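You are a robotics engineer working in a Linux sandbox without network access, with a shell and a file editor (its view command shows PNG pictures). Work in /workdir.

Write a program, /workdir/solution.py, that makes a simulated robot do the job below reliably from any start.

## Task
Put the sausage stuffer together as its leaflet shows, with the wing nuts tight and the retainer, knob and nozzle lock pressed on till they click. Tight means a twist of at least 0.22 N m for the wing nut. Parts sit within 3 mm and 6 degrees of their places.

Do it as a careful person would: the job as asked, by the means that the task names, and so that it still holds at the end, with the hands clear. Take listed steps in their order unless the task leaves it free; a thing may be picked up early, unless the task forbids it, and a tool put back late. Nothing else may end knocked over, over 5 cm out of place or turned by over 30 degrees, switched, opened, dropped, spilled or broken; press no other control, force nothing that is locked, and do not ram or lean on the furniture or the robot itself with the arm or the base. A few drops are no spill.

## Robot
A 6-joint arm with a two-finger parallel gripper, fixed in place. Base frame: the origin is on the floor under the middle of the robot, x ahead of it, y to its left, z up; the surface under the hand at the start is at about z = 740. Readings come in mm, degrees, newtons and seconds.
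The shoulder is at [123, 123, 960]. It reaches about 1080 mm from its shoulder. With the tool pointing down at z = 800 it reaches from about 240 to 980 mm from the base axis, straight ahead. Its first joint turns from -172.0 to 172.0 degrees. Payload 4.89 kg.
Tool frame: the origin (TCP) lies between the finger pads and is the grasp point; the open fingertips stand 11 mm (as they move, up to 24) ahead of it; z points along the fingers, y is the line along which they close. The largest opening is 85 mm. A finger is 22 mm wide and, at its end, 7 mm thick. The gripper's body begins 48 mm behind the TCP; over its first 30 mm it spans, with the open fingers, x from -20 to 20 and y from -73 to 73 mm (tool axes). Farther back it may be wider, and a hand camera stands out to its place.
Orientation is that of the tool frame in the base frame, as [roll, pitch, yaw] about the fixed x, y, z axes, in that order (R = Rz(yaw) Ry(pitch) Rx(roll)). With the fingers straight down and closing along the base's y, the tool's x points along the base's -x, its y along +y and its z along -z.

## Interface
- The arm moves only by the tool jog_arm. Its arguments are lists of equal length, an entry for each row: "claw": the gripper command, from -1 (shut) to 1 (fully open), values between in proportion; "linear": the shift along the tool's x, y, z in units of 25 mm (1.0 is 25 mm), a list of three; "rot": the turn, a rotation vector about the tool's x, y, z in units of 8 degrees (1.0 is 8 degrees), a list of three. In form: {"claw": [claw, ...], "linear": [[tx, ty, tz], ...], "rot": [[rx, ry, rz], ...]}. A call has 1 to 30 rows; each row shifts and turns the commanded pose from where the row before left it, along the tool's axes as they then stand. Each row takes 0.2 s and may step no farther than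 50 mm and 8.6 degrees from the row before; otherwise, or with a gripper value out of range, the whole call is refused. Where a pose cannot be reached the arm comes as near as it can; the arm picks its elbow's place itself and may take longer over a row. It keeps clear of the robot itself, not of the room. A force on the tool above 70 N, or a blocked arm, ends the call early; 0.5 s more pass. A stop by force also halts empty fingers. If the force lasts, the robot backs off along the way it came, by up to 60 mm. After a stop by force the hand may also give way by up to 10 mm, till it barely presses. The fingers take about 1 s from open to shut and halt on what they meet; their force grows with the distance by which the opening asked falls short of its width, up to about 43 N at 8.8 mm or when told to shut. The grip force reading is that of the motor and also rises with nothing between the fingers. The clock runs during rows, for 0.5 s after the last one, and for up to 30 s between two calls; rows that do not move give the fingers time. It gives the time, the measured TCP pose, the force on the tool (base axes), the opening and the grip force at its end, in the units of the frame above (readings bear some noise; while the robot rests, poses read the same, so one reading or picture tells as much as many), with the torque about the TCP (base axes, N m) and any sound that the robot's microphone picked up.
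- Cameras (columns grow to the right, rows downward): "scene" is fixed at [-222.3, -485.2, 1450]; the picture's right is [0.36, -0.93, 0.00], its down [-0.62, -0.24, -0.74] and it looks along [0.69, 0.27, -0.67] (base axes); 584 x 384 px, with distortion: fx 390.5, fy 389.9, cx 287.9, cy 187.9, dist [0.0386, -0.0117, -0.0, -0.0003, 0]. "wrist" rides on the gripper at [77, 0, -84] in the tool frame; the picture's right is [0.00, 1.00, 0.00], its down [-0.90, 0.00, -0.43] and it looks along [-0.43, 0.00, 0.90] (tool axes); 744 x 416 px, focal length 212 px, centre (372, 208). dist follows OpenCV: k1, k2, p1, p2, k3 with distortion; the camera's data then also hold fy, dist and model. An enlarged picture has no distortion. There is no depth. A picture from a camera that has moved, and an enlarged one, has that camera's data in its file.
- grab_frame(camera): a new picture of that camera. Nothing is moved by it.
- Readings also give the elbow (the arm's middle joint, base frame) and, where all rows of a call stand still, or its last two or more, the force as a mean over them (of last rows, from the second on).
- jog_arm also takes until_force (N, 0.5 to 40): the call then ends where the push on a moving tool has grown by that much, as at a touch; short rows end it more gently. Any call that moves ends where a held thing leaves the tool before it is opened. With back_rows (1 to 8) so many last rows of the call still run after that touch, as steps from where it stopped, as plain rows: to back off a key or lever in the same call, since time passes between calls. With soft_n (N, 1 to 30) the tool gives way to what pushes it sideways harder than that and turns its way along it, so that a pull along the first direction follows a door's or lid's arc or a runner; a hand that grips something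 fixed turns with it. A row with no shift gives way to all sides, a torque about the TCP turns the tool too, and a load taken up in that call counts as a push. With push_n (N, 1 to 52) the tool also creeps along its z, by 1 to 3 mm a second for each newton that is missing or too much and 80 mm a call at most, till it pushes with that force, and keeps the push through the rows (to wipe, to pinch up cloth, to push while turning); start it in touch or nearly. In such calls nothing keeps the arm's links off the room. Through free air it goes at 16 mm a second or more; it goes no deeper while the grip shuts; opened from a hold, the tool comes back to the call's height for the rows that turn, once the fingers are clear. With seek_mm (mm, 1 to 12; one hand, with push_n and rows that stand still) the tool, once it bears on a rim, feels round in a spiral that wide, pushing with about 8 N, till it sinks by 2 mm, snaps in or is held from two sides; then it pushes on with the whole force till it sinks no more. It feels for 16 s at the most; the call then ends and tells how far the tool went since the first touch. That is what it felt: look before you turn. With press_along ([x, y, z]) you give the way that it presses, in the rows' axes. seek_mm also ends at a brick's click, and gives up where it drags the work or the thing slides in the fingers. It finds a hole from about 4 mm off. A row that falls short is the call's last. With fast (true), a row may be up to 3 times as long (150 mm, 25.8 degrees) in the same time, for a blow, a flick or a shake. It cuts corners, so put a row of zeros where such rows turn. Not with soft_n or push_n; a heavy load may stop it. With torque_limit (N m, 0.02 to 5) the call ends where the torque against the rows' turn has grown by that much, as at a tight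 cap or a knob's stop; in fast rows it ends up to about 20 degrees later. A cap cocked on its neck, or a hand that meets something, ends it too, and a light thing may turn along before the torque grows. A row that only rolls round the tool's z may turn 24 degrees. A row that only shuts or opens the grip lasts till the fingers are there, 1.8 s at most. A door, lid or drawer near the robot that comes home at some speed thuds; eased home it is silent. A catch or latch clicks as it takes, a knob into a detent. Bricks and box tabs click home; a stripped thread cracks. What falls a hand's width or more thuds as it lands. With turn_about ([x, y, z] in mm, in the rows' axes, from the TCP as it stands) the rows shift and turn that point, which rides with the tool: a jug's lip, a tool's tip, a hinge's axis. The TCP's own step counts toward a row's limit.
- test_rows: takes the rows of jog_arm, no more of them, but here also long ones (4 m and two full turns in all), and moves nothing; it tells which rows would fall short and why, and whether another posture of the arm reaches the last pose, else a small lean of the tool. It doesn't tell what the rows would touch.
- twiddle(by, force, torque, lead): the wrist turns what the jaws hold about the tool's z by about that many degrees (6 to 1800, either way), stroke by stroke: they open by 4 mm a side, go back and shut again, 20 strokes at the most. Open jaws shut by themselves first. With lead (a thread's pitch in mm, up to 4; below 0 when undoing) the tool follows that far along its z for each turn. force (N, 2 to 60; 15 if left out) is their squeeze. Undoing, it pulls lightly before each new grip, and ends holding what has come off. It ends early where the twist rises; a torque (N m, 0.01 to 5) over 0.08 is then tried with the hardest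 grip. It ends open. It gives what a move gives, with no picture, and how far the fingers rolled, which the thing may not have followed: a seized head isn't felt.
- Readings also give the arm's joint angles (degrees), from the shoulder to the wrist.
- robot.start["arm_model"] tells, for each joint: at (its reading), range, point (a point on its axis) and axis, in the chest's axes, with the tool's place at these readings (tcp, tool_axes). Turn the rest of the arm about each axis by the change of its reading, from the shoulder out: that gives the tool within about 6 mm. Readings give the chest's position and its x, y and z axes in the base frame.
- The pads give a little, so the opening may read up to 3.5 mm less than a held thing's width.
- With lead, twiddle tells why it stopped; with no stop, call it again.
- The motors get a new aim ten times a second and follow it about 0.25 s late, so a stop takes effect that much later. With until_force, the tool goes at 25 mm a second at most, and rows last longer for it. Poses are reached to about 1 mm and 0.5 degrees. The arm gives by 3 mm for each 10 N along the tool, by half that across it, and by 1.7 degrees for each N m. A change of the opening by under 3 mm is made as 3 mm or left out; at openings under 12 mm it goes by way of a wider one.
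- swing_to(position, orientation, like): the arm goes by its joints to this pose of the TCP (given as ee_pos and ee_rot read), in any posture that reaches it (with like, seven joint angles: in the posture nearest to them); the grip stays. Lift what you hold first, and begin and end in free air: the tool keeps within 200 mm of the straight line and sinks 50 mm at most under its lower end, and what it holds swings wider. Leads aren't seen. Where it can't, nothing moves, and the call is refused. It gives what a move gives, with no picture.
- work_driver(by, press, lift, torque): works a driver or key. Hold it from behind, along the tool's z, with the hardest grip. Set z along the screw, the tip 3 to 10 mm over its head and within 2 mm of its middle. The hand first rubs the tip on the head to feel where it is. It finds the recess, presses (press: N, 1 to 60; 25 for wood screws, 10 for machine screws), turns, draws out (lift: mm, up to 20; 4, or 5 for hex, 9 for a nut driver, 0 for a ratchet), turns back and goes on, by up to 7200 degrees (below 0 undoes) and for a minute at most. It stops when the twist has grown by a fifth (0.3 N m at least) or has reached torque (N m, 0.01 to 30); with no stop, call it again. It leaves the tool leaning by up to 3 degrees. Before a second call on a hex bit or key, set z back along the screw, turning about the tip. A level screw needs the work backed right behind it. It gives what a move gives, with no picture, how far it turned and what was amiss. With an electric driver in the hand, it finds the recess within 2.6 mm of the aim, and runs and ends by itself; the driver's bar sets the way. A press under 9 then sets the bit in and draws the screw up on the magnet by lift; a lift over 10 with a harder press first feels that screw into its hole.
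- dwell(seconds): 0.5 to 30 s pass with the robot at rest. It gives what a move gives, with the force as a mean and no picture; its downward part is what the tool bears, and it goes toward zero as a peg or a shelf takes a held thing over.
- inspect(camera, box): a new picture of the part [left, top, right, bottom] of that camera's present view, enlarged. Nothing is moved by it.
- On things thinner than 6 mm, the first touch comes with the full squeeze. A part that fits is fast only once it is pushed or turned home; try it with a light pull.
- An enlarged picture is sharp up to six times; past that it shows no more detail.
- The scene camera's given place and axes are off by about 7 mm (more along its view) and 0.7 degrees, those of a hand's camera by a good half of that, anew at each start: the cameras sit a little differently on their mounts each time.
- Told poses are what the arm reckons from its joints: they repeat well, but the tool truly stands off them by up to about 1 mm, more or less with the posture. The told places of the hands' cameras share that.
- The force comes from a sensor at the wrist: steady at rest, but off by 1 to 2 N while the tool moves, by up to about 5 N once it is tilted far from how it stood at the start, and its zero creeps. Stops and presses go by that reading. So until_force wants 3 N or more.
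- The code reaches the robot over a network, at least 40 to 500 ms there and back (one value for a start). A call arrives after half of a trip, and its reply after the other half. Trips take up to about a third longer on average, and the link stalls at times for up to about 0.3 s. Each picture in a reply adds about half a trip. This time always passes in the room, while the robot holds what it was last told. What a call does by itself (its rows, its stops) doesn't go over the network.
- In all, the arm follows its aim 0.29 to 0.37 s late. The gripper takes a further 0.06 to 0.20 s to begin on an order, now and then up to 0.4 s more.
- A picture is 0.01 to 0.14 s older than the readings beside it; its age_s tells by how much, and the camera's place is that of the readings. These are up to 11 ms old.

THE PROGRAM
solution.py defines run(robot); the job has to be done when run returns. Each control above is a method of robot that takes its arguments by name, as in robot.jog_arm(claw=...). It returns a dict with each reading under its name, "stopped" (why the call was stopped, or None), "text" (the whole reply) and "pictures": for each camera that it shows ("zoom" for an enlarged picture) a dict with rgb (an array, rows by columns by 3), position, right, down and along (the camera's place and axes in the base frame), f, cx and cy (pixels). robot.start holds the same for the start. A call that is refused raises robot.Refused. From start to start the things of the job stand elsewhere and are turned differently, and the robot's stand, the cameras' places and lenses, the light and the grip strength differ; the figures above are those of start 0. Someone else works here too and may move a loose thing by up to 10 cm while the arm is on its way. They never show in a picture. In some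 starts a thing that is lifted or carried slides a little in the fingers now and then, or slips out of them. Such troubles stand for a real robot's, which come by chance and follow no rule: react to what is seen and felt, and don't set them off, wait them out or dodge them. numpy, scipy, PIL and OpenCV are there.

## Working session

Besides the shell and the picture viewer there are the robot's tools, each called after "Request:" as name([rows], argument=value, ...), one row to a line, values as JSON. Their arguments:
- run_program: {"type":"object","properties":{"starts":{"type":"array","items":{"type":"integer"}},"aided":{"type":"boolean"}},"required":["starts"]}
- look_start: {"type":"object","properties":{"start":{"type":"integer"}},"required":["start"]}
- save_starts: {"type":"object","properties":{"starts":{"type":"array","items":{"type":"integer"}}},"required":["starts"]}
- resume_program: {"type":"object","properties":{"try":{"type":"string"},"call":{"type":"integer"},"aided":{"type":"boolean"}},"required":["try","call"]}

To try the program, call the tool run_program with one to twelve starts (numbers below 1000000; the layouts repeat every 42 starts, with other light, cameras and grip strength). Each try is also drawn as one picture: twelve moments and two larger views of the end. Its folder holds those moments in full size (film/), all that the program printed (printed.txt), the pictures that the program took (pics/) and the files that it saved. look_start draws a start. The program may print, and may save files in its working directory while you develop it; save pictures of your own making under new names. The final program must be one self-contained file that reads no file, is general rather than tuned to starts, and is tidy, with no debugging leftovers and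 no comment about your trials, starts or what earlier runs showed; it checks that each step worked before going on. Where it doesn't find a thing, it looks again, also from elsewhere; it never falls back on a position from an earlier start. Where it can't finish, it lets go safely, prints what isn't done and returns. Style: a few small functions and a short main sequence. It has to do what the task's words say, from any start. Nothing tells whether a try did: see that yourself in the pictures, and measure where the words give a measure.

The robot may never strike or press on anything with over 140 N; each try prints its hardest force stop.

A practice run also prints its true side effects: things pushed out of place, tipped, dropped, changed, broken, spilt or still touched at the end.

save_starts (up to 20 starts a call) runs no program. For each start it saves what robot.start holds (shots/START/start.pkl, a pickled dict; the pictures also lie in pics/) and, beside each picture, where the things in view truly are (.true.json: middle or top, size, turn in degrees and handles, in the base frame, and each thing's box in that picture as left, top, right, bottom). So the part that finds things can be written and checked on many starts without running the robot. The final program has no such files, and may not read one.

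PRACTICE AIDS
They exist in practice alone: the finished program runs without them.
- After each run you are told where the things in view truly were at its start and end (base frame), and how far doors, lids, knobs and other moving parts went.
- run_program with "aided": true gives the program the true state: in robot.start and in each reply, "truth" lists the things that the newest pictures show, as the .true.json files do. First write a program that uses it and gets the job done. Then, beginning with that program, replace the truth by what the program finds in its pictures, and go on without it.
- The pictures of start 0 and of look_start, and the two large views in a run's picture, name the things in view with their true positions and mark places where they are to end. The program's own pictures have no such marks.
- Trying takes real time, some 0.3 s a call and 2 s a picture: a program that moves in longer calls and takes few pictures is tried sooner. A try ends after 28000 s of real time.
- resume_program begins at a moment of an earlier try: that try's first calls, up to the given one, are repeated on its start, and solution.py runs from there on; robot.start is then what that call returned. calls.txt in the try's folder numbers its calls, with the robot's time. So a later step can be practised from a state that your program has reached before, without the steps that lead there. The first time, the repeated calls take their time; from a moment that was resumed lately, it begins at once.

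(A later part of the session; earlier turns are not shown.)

```bash
cd /workdir/dev; ls; wc -l src/*
```

```text
build.py
cache.txt
conv.py
crops.py
dc.py
dev1.py
df.py
dims.py
dims2.py
dims3.py
dp.py
dv.py
dz.py
ed.py
geo.py
grip.py
harness.py
lib0.py
load.py
m.png
m2.png
mkcache.py
mont.py
names.py
o1.txt
o2.txt
off.py
ortho.py
s.png
sheet.py
sm.py
src
src_024
src_025
stack.py
sv.py
t1.py
t10.py
t11.py
t12.py
t13.py
t14.py
t15.py
t16.py
t17.py
t18.py
t19.py
t2.py
t20.py
t21.py
t22.py
t23.py
t24.py
t25.py
t3.py
t4.py
t5.py
t6.py
t7.py
t8.py
t9.py
tri.py
truth.py
world0.pkl
world1.pkl
world2.pkl
world3.pkl
world4.pkl
world5.pkl
world6.pkl
world7.pkl
world8.pkl
world9.pkl
x_first.py
x_nut.py
x_ring.py
x_servo.py
x_steps.py
x_survey.py
x_survey2.py
x_thread.py
x_touch.py
  230 src/a_geometry.py
  137 src/b_models.py
  151 src/c_arm.py
  215 src/d_vision.py
   62 src/e_setup.py
  112 src/f_find.py
  114 src/g_world.py
  103 src/h_grasp.py
  177 src/i_hand.py
   76 src/ia_search.py
  223 src/j_job.py
   13 src/k_main.py
 1613 total
```

```bash
cd /workdir/dev; cat src/a_geometry.py src/b_models.py src/c_arm.py
```

```text
"""Assembles the sausage stuffer in the order of its leaflet.

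Lengths are in mm and angles in degrees; a pose is a 4 x 4 matrix in the robot's base frame.
"""
import copy
import functools
import itertools

import cv2
import numpy as np
from scipy.spatial.transform import Rotation

X, Y, Z = np.eye(3)
RANDOM = np.random.default_rng(0)
TABLE_TOP, MAT_TOP, PLATE_TOP = 740.0, 750.0, 755.3


class Trouble(Exception):
    """A step did not go as planned."""


class Lost(Trouble):
    """A part has to be looked for anew."""

    def __init__(self, part, how):
        super().__init__(f"the {part.kind.name} {how}")
        self.part = part


# ---------------------------------------------------------------- poses

def turn(vector):
    """Rotation matrix of a rotation vector."""
    return cv2.Rodrigues(np.radians(np.asarray(vector, float)))[0]


def twist(matrix):
    """Rotation vector of a rotation matrix."""
    return Rotation.from_matrix(matrix[:3, :3]).as_rotvec(degrees=True)


def frame(origin=(0, 0, 0), axes=None):
    pose = np.eye(4)
    pose[:3, 3] = origin
    if axes is not None:
        pose[:3, :3] = axes
    return pose


def spin(angle, axis=Z):
    return frame(axes=turn(angle * axis))


def inverse(pose):
    return frame(-pose[:3, :3].T @ pose[:3, 3], pose[:3, :3].T)


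def carry(pose, points):
    return np.asarray(points, float) @ pose[:3, :3].T + pose[:3, 3]


def raised(pose, height):
    return frame(height * Z) @ pose


def levelled(pose, height):
    """The pose set upright at this height."""
    return frame([*pose[:2, 3], height], turn(heading(pose[:3, 0]) * Z))


def norm(vectors):
    return np.linalg.norm(vectors, axis=-1)


def unit(vectors):
    return vectors / (norm(vectors)[..., None] + 1e-12)


def heading(vector):
    return np.degrees(np.arctan2(vector[1], vector[0]))


def tween(poses, step):
    """The poses with others between them, no more than `step` mm or half as many degrees apart."""
    dense = [poses[0]]
    for a, b in zip(poses, poses[1:]):
        shift, rotation = b[:3, 3] - a[:3, 3], twist(inverse(a) @ b)
        shares = np.linspace(0, 1, int(max(norm(shift), 2 * norm(rotation)) / step) + 2)[1:]
        dense += [frame(a[:3, 3] + share * shift, a[:3, :3] @ turn(share * rotation)) for share in shares]
    return dense


def lattice(*ranges):
    """All points with a coordinate from each range."""
    return np.array(list(itertools.product(*ranges)), float)


def angle_between(a, b):
    return np.degrees(np.arccos(np.clip(unit(a) @ unit(b), -1, 1)))


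# ---------------------------------------------------------------- solids
# An edge sample is a row (point, tangent, radius); with a radius it stands for the outline of a rod.

def line_samples(a, b, radius, step):
    a, b = np.array(a, float), np.array(b, float)
    count = max(1, round(norm(b - a) / step))
    points = a + np.outer((np.arange(count) + 0.5) / count, b - a)
    sides = (radius, -radius) if radius else (0,)
    return np.vstack([np.c_[points, np.tile([*unit(b - a), r], (count, 1))] for r in sides])


def circle_samples(centre, radius, step):
    count = max(8, round(2 * np.pi * radius / step))
    angle = (np.arange(count) + 0.5) * 2 * np.pi / count
    c, s, zero = np.cos(angle), np.sin(angle), np.zeros(count)
    return np.c_[np.asarray(centre) + radius * np.c_[c, s, zero], -s, c, zero, zero]


class Tube:
    """An upright cylinder. It may have a bore with a chamfered `mouth`, and bevels (width, height) at top and foot."""

    def __init__(self, radius, bottom, top, bore=0, at=(0, 0), bevel=(0, 0), foot=(0, 0), mouth=0):
        self.radius, self.bottom, self.top = radius, bottom, top
        self.bore, self.at, self.bevel, self.foot, self.mouth = bore, at, bevel, foot, mouth

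    def distance(self, points):
        r, z = np.hypot(points[..., 0] - self.at[0], points[..., 1] - self.at[1]), points[..., 2]
        a = np.maximum(r - self.radius, self.bore - r) if self.bore else r - self.radius
        b = np.maximum(self.bottom - z, z - self.top)
        gap = np.hypot(np.maximum(a, 0), np.maximum(b, 0)) + np.minimum(np.maximum(a, b), 0)
        for (width, height), beyond in ((self.bevel, z - self.top), (self.foot, self.bottom - z)):
            if width:
                gap = np.maximum(gap, ((r - self.radius + width) * height + beyond * width) / np.hypot(width, height))
        return np.maximum(gap, (self.bore + self.mouth - r + b) / np.sqrt(2)) if self.mouth else gap

    def edges(self, step):
        low, high = self.bottom + self.foot[1], self.top - self.bevel[1]
        rings = {(self.radius, low), (self.radius, high), (self.radius - self.foot[0], self.bottom),
                 (self.radius - self.bevel[0], self.top), (self.bore, self.bottom + self.mouth),
                 (self.bore, self.top - self.mouth), *((self.bore + self.mouth, z) for z in (self.bottom, self.top))}
        sides = line_samples([*self.at, low], [*self.at, high], self.radius, step)
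        return np.vstack([sides] + [circle_samples([*self.at, z], r, step) for r, z in sorted(rings) if r])


class Block:
    """A box over three ranges, its edges rounded by `soft`."""

    def __init__(self, xs, ys, zs, soft=0):
        low, high = np.sort([xs, ys, zs]).T
        self.centre, self.half, self.soft = (low + high) / 2, (high - low) / 2 - soft, soft

    def distance(self, points):
        q = np.abs(points - self.centre) - self.half
        return norm(np.maximum(q, 0)) + np.minimum(q.max(-1), 0) - self.soft

    def edges(self, step):
        lines = []
        for axis, signs in itertools.product(range(3), itertools.product((-1, 1), repeat=2)):
            ends = [self.centre + self.half * np.insert(signs, axis, end) for end in (-1, 1)]
            lines.append(line_samples(*ends, self.soft, step))
        return np.vstack(lines)


class Shape:
    """A union of solids; `marks` are further level circles (centre, radius) that show on it."""

    def __init__(self, *solids, marks=(), step=1.5):
        self.solids = solids
        samples = np.vstack([s.edges(step) for s in solids])
        samples = np.vstack([samples[~self.seams(samples)]] + [circle_samples(*m, step) for m in marks])
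        self.points, self.tangents, self.radii = samples[:, :3], samples[:, 3:6], samples[:, 6]
        self.skin = np.vstack([self.outline(eye)[0] for eye in 1e4 * np.array([X + Z, Y + Z])])
        low, high = self.skin.min(0), self.skin.max(0)
        self.centre, self.reach = (low + high) / 2, norm(high - low) / 2
        scatter = RANDOM.uniform(low, high, (2000, 3))
        self.core = scatter[self.distance(scatter) < -0.5][:100]
        dots = np.vstack([self.skin[::5], np.linspace(0, 2 * self.centre[2] * Z, 12)])
        self.dots = np.c_[dots, np.ones(len(dots))]

    def distance(self, points):
        return np.min([s.distance(points) for s in self.solids], axis=0)

    def squashed(self, factor):
        """This shape, made narrower along y."""
        other, scale = copy.copy(self), np.array([1, factor, 1])
        other.points, other.tangents, other.core = self.points * scale, unit(self.tangents * scale), self.core * scale
        other.distance = lambda points: self.distance(points / scale)
        return other

    def seams(self, samples):
        """Which edge samples lie buried, or where one solid runs smoothly into the next."""
        across = unit(np.cross(samples[:, 3:6], (0.31, 0.53, 0.79)))
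        probes = [np.cos(a) * across + np.sin(a) * np.cross(samples[:, 3:6], across) for a in np.arange(32) * np.pi / 16]
        inside = (self.distance(samples[:, :3] + 0.3 * np.array(probes)) < 0).mean(0)
        return (samples[:, 6] == 0) & ((np.abs(inside - 0.5) < 0.07) | (inside > 0.9))

    def outline(self, eye, pick=slice(None)):
        """Points and tangents of the edges as they lie for a viewer at `eye`."""
        points, tangents, radii = self.points[pick], self.tangents[pick], self.radii[pick, None]
        toward = eye - points
        toward -= tangents * (toward * tangents).sum(-1, keepdims=True)
        far = norm(toward)[..., None] + 1e-9
        sine = np.clip(radii / far, -1, 1)
        aside = sine * toward + np.sqrt(1 - sine ** 2) * np.cross(tangents, toward)
        return points + radii * aside / far, tangents

    def hides(self, points, eye):
        """Which of the points this shape hides from `eye`."""
        rays, depth = unit(eye - points), np.full(len(points), 0.7)
        nearest = ((self.centre - points) * rays).sum(1)
        end = np.minimum(norm(eye - points), nearest + self.reach)
        hidden = np.zeros(len(points), bool)
        live = np.flatnonzero(norm(points + rays * nearest[:, None] - self.centre) < self.reach + 1)
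        while len(live):
            gap = self.distance(points[live] + rays[live] * depth[live, None])
            hidden[live] = gap < -0.1
            depth[live] += np.maximum(gap, 0) + 0.8 + 0.02 * depth[live]
            live = live[~hidden[live] & (depth[live] < end[live])]
        return hidden

    @functools.cache
    def facing(self, direction):
        """Indices of some edge samples that show from far off in this direction."""
        eye = self.centre + 400 * unit(np.array(direction, float))
        points, tangents = self.outline(eye)
        keep = np.flatnonzero(np.abs(tangents @ unit(eye - self.centre)) < 0.9)
        keep = RANDOM.permutation(keep)[:400]
        return keep[~self.hides(points[keep], eye)][:70]


# ---------------------------------------------------------------- the kit
# The base's frame lies on its plate between the posts: x to the right, y to the back, z up.

SIDES = (1, -1)
POST_X, PEG_X, PEG_Y, PITCH = 62, 82, -73, 1.25
CHAMFERS = dict(bevel=(0.4, 0.4), foot=(0.4, 0.4), mouth=0.7)
BASE = Shape(Block((-110, 110), (-105, 55), (-12.5, 0), 3),
             *[Tube(6.4, 0, 156.3, at=(s * POST_X, 0), bevel=(0.5, 0.5)) for s in SIDES],
             *[Tube(3.9, 156.3, 184.5, at=(s * POST_X, 0), bevel=(0.8, 0.8)) for s in SIDES],
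             Tube(6.55, 0, 20.5, at=(-PEG_X, PEG_Y), bevel=(1.2, 1.2)),
             Tube(3.45, 0, 20.5, at=(PEG_X, PEG_Y), bevel=(1.2, 1.2)), step=3)
MAT = Shape(Block((-130, 130), (-165, 165), (-10, 0), 1), Block((-130, 130), (159, 165), (-10, 15), 1), step=6)
RAILS = Shape(*[Block((x - 9.5, x + 9.5), (-146, -84), (0, 8)) for x in (-86, 0)], step=50)
STANDS = Shape(*[Tube(8, 0, 8, at=(x, -126)) for x in (-91, -21)], Block((69, 101), (-112, -103), (0, 13)), step=50)
TABLE = Shape(Block((-900, 900), (-255, 600), (-60, 0)), step=1000)
LEAFLET = Shape(Block((-225, 225), (-10, 20), (-10, 305)), step=500)
LEAFLET_POSE = frame((0, 128, -15), turn(-25 * X))


class Pinch:
    """Two opposite faces of a part, `width` apart, that reach from `low` to `high` along z.

    The fingers close along y, turned to one of the `headings`, and touch `skew` to either side of the z axis.
    These axes are the part's own unless `seat` gives others.
    """

    def __init__(self, width, low, high, headings=(0,), seat=np.eye(4), skew=0):
        self.width, self.low, self.high, self.headings, self.seat, self.skew = width, low, high, headings, seat, skew


def endwise(bottom, top, reach, at):
    """A pinch along a part's axis, on faces that reach either way along its x from the place `at`."""
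    return Pinch(top - bottom, -reach, reach, (0, 180), frame([*at, (bottom + top) / 2], np.array([Y, Z, X]).T))


class Kind:
    """A kind of part, its origin in the middle of its underside.

    `symmetry` is the turn about z that leaves it the same (0 for a round part), `tilts` are the turns about x
    at which it commonly rests, and a `soft` part squashes in the fingers.
    """

    def __init__(self, name, paint, shape, pinches, symmetry=0, tilts=(0,), count=1, soft=False):
        self.name, self.paint, self.shape, self.pinches = name, paint, shape, pinches
        self.symmetry, self.tilts, self.count, self.soft = symmetry, tilts, count, soft

    def variants(self, pose):
        """The poses at which the part would look the same."""
        if not self.symmetry:
            pose = pose @ spin(heading(pose[2, :2]))
        return [pose @ spin(angle) for angle in range(0, 360, self.symmetry or 15)]


def nozzle(name, radius, length, tilts):
    shape = Shape(Tube(15, 0, 3, radius - 2.1), Tube(radius, 3, length, radius - 2.1))
    return Kind(name, "grey", shape, [Pinch(2 * radius, 3, length)], tilts=tilts)


CUP = Kind("outlet cup", "grey", Shape(
    Tube(29.3, 0, 32), Tube(29.3, 32, 48, 26.8), Block((-18.7, 18.7), (-49.5, -20), (0, 31.5)),
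    *[Block((s * 16, s * 18.7), (-58, -49.5), (0, 31.5)) for s in SIDES],
    *[Block((s * 11, s * 18.7), (-58, -54.5), (0, 31.5)) for s in SIDES],
    Tube(3, 31.5, 43, at=(0, -42), bevel=(0.7, 0.7)), marks=[((0, 0, 32), 10.9)]),
    [Pinch(58.6, 0, 48, range(0, 360, 15))], symmetry=360)
GASKET = Kind("gasket", "red", Shape(Tube(26, 0, 5, 17)), [Pinch(52, 0, 5)], soft=True)
PLUNGER = Kind("plunger", "grey", Shape(Tube(23, 0, 8), Tube(14, 8, 12.3), Tube(6, 12.3, 178, bevel=(1.3, 1.3))),
               [Pinch(12, 13, 176)])
SEAL = Kind("piston seal", "blue", Shape(Tube(23, 0, 6, 14.5)), [Pinch(46, 0, 6)], soft=True)
RETAINER = Kind("retainer disc", "grey", Shape(Tube(22, 0, 11, 6.2, bevel=(1.7, 1.7), foot=(1.7, 1.7))),
                [Pinch(44, 1.7, 9.3)], tilts=(0, 24))
BARREL = Kind("barrel", "mirror", Shape(Tube(26, 0, 120, 24)), [Pinch(52, 0, 120)])
HEAD = Kind("cross head", "red", Shape(Block((-78, 78), (-24, 24), (0, 12)), marks=[
    ((0, 0, 12), 10.1), *[((s * POST_X, 0, 12), 4.6) for s in SIDES]]), [Pinch(48, 0, 12)], symmetry=180)
BUSH = Kind("guide bush", "yellow", Shape(Tube(9.55, 0, 10, 6.4), Tube(15, 10, 21, 6.4, **CHAMFERS)),
            [Pinch(30, 10, 21)], tilts=range(0, 181, 30))
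WASHER = Kind("washer", "grey", Shape(Tube(12, 0, 3, 4.4, **CHAMFERS), step=1), [Pinch(24, 0, 3)], count=2)
WINGS = Pinch(5, -10, 10, seat=frame(17 * Z, turn(90 * Y)))
NUT = Kind("wing nut", "grey", Shape(Tube(8.5, 0, 11.5, 4.4, mouth=0.7), *[
    Block((s * 6.2, s * 18.7), (-2.5, 2.5), (3.8, 20.4), 1.6) for s in SIDES], step=1),
    [WINGS, Pinch(38, 4, 20, (-18, -13, -9, 0, 9, 13, 18), spin(90), skew=1), endwise(0, 20.4, 10, (0, 0)),
     endwise(0, 11.5, 4, (0, 6.5)), endwise(3.8, 20.4, 4, (13.5, 0))],
    symmetry=180, tilts=(0, 90), count=2)
KNOB = Kind("palm knob", "grey", Shape(Tube(12.75, 0, 19), Tube(21, 19, 37, bevel=(7, 6))), [Pinch(42, 19, 31)],
            tilts=(0, 65, 90))
STEEL = nozzle("steel nozzle", 8.3, 75, (85, 100))
LOCK = Kind("nozzle lock", "yellow", Shape(Block((-19, 19), (-16, 9), (0, 16)), marks=[((0, 0, 16), 3.3)]),
            [Pinch(38, 0, 16, (90, 270), seat=frame(-3.5 * Y))], symmetry=360)
WIDE = nozzle("wide nozzle", 9.5, 85, (0, 94))
THIN = nozzle("thin nozzle", 6.2, 65, (0, 98))
KINDS = (CUP, GASKET, PLUNGER, SEAL, RETAINER, BARREL, HEAD, BUSH, WASHER, NUT, KNOB, STEEL, LOCK, WIDE, THIN)
SLIGHT, REVERSIBLE = (GASKET, SEAL, WASHER, NUT), (GASKET, SEAL, RETAINER, BARREL, HEAD, WASHER)


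# ---------------------------------------------------------------- the gripper, in the tool's frame

CAMERA_MOUNT = frame((77, 0, -84.2), turn(90 * Z) @ turn(-25.5 * X))


def fingertip(gap):
    """How far the fingertips stand ahead of the TCP at this opening."""
    return np.sqrt(57.15 ** 2 - (gap / 2 - 5.2) ** 2) - 32.7


def finger_shape(gap):
    """The fingers as they block the hand camera's view."""
    tip, inner = fingertip(gap), gap / 2
    pads = [Block((-12, 12), (s * (inner - 0.5), s * (inner + 8)), (tip - 38, tip + 1)) for s in SIDES]
    backs = [Block((-9, 9), (s * (inner + 6), s * (inner + 15)), (tip - 40, tip - 5)) for s in SIDES]
    links = [Block((-18, 18), (s * inner, s * 75), (-90, tip - 36)) for s in SIDES]
    return Shape(*pads, *backs, *links, Block((-21, 21), (-45, 45), (-90, -46)), step=50)


def balls(xs, ys, zs, radius):
    centres = lattice(xs, ys, zs)
    return np.c_[centres, np.full(len(centres), radius)]


def tip_balls(gap):
    """Balls (centre, radius) along the edges of the fingertips."""
    return balls((-9.5, -3, 3, 9.5), np.outer(SIDES, (gap / 2 + 1.5, gap / 2 + 5.5)).ravel(), [fingertip(gap) - 1.5], 1.5)


@functools.cache
def hand_balls(gap):
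    """Balls (centre, radius) that fill the hand at this opening, with some room to spare round its body."""
    tip, inner = fingertip(gap), gap / 2
    knuckle, joint = np.array([inner + 7.5, tip - 43.5]), np.array([inner + 25.5, tip - 50.5])
    bars = np.vstack([np.linspace(knuckle, (13, -88), 4), np.linspace(joint, (55 + gap / 12, -65 - 0.28 * gap), 4)])
    half = np.vstack([
        balls((-7.5, -2.5, 2.5, 7.5), [inner + 3.5], tip - np.linspace(3.5, 34, 6), 3.5),
        balls((-3.5, 3.5), [inner + 9.5], tip - np.linspace(10.5, 34, 4), 4.5),
        *[balls((-11, 0, 11), [y], [z], 9.5) for y, z in bars],
        balls((-10, 10), [7], [-57], 12), balls([0], [20], [-80], 26), balls([-45], [7], (-92, -105, -118), 15),
        balls([82], [8], (-99, -104), 20), balls([52], [0], [-119], 14), balls([0], [0], range(-125, -240, -25), 42)])
    return np.vstack([tip_balls(gap), half, half * [1, -1, 1, 1]])


# ---------------------------------------------------------------- the arm

class Chain:
    """Kinematics of the arm in its elbow-up posture, with the lengths taken from the arm model."""

    def __init__(self, start):
        model = start["arm_model"]
        points = np.array(model["point"]) + start["chest position"]
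        side = np.array(model["axis"][1])
        flat = points - np.outer(points @ side, side)
        self.root, self.offset = points[0], (points[5] - points[0]) @ side
        self.upper, self.fore = norm(flat[3] - flat[1]), norm(flat[4] - flat[3])
        wrist = points[5] + np.array(model["axis"][5]) * ((points[6] - points[5]) @ model["axis"][5])
        self.link = norm(wrist - points[5])
        self.tool = norm(np.add(model["tcp"], start["chest position"]) - wrist)
        self.limits = np.delete(np.array(model["range"], float), 2, axis=0)

    def joints(self, pose):
        """Joint angles that reach the pose, or None."""
        x_axis, z_axis = pose[:3, 0], pose[:3, 2]
        wrist = pose[:3, 3] - self.tool * z_axis - self.root
        square = wrist[0] ** 2 + wrist[1] ** 2 - self.offset ** 2
        if square < 100 ** 2:
            return None
        base = heading(wrist) - heading([np.sqrt(square), self.offset])
        out, side = turn(base * Z).T[:2]
        link = unit(np.cross(z_axis, side))
        ahead, up = np.sqrt(square) - self.link * link @ out, wrist[2] - self.link * link[2]
        cosine = (ahead ** 2 + up ** 2 - self.upper ** 2 - self.fore ** 2) / (2 * self.upper * self.fore)
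        if abs(cosine) > 1:
            return None
        bend = np.arccos(cosine)
        shoulder = heading([up, ahead]) - heading([self.upper + self.fore * cosine, self.fore * np.sin(bend)])
        elbow = np.degrees(bend)
        return np.array([base, shoulder, elbow, shoulder + elbow - heading([link @ out, -link[2]]),
                         90 + heading([z_axis @ np.cross(side, link), -z_axis @ side]),
                         heading([-link @ x_axis, -np.cross(z_axis, link) @ x_axis])])

    def links(self, joints):
        """The tool's pose, and the places of the shoulder, the elbow and the three wrist joints."""
        base, shoulder, elbow, pitch, yaw, roll = joints
        axes = turn(base * Z)
        elbow_at = self.root + axes @ turn(shoulder * Y) @ (self.upper * Z)
        first = elbow_at + axes @ turn((shoulder + elbow) * Y) @ (self.fore * Z)
        second = first + self.offset * axes[:, 1]
        axes = axes @ turn((shoulder + elbow - pitch) * Y)
        third = second + self.link * axes[:, 0]
        axes = axes @ turn((90 - yaw) * X) @ turn(180 * Y) @ turn(roll * Z)
        return frame(third + self.tool * axes[:, 2], axes), np.array([self.root, elbow_at, first, second, third])


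class Arm:
    """Moves the tool through poses. `aim` is the pose last commanded, and `load` the part held at `hold`."""

    def __init__(self, robot):
        self.robot, self.chain, self.claw = robot, Chain(robot.start), 1.0
        self.load = self.hold = None
        self.note(robot.start)
        self.aim = self.pose

    def note(self, reading):
        self.reading, self.gap = reading, reading["finger_gap"]
        self.pose = frame(reading["ee_pos"], Rotation.from_euler("xyz", reading["ee_rot"], degrees=True).as_matrix())
        self.joints = np.delete(reading["joint angles"], 2)
        if self.load:
            self.load.pose = self.pose @ self.hold
            if "left the tool" in (reading["stopped"] or ""):
                self.aim = self.pose
                raise Lost(self.unload(), "slipped out of the fingers")
        return reading

    def unload(self):
        """Take note that the part is held no longer. Returns the part."""
        part, self.load = self.load, None
        part.shape = part.kind.shape
        return part

    @staticmethod
    def steps(start, poses, stride, swing=8.0):
        """Rows (shift, turn) that lead straight from pose to pose."""
        rows = []
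        for end in poses:
            shift, rotation = end[:3, 3] - start[:3, 3], twist(inverse(start) @ end)
            count = int(np.ceil(max(norm(shift) / stride, norm(rotation) / swing, 0.1)))
            rows += [((start[:3, :3] @ turn(rotation * i / count)).T @ shift / count, rotation / count)
                     for i in range(count)]
            start = end
        return rows

    def arguments(self, rows):
        return dict(claw=[self.claw] * len(rows), linear=[(shift / 25).tolist() for shift, _ in rows],
                    rot=[(rotation / 8).tolist() for _, rotation in rows])

    def follow(self, poses, stride=48.0, pause=0, **options):
        """Go through the poses, then stand for `pause` rows. Returns the last reading."""
        rows = self.steps(self.aim, poses, stride) + [(0 * Z, 0 * Z)] * pause
        for first in range(0, len(rows), 30):
            self.note(self.robot.jog_arm(**self.arguments(rows[first:first + 30]), **options))
            if self.reading["stopped"]:
                break
        self.aim = poses[-1] if poses else self.aim
        miss = inverse(self.aim) @ self.pose
        if self.reading["stopped"] or norm(miss[:3, 3]) > 3 or norm(twist(miss)) > 1.5:
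            self.aim = self.pose
        return self.reading

    def shift(self, offset, **options):
        """Move by the offset from where the tool really is."""
        self.aim = frame(self.pose[:3, 3], self.aim[:3, :3])
        return self.follow([frame(offset) @ self.aim], **options)

    def settle(self, place, point=0 * Z):
        """Bring a point that rides with the tool as near to the place as the arm's small steps allow."""
        for tolerance in (0.3, 0.4, 0.5, 0.6):
            miss = place - carry(self.pose, point)
            if norm(miss * [1, 1, 0.7]) > tolerance:
                self.shift(miss, pause=2)

    def roll(self, angle, swing=23.0, **options):
        """Turn the tool about its own z."""
        self.aim = self.aim @ spin(angle)
        self.note(self.robot.jog_arm(**self.arguments(self.steps(np.eye(4), [spin(angle / 2), spin(angle)], 1, swing)), **options))
        self.aim = self.pose if self.reading["stopped"] else frame(self.pose[:3, 3], self.aim[:3, :3])
        return self.reading

    def can_follow(self, poses):
        """Whether the robot itself sees no bar to going through the poses."""
        keep = np.unique(np.linspace(0, len(poses) - 1, min(len(poses), 30)).round().astype(int))
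        rows = self.steps(self.aim, [poses[i] for i in keep], 1e4, 360)
        return "would fall short" not in self.robot.test_rows(**self.arguments(rows))

    def sweep(self, start, end):
        """Poses on the way from start to end with all joints turning evenly."""
        a, b = self.chain.joints(start), self.chain.joints(end)
        count = int(np.ceil(max(norm(end[:3, 3] - start[:3, 3]) / 40, np.abs(b - a).max() / 7, 1)))
        while True:
            poses = [self.chain.links(a + (b - a) * (i + 1) / count)[0] for i in range(count)]
            if len(self.steps(start, poses, 48)) == count:
                return poses
            count += 1

    def open_to(self, *gaps):
        """Bring the fingers to each of these openings in turn."""
        claws, still = np.clip(np.array(gaps) / 42.6 - 1, -1, 1).tolist(), [[0, 0, 0]] * len(gaps)
        self.claw = claws[-1]
        return self.note(self.robot.jog_arm(claw=claws, linear=still, rot=still))

    def grip(self, width):
        """Shut on a thing of this width, in small steps so as not to flick it away."""
        return self.open_to(*[gap for gap in width + np.array([6.5, 3, -0.5, -4]) if gap > 12], width - 10)
```

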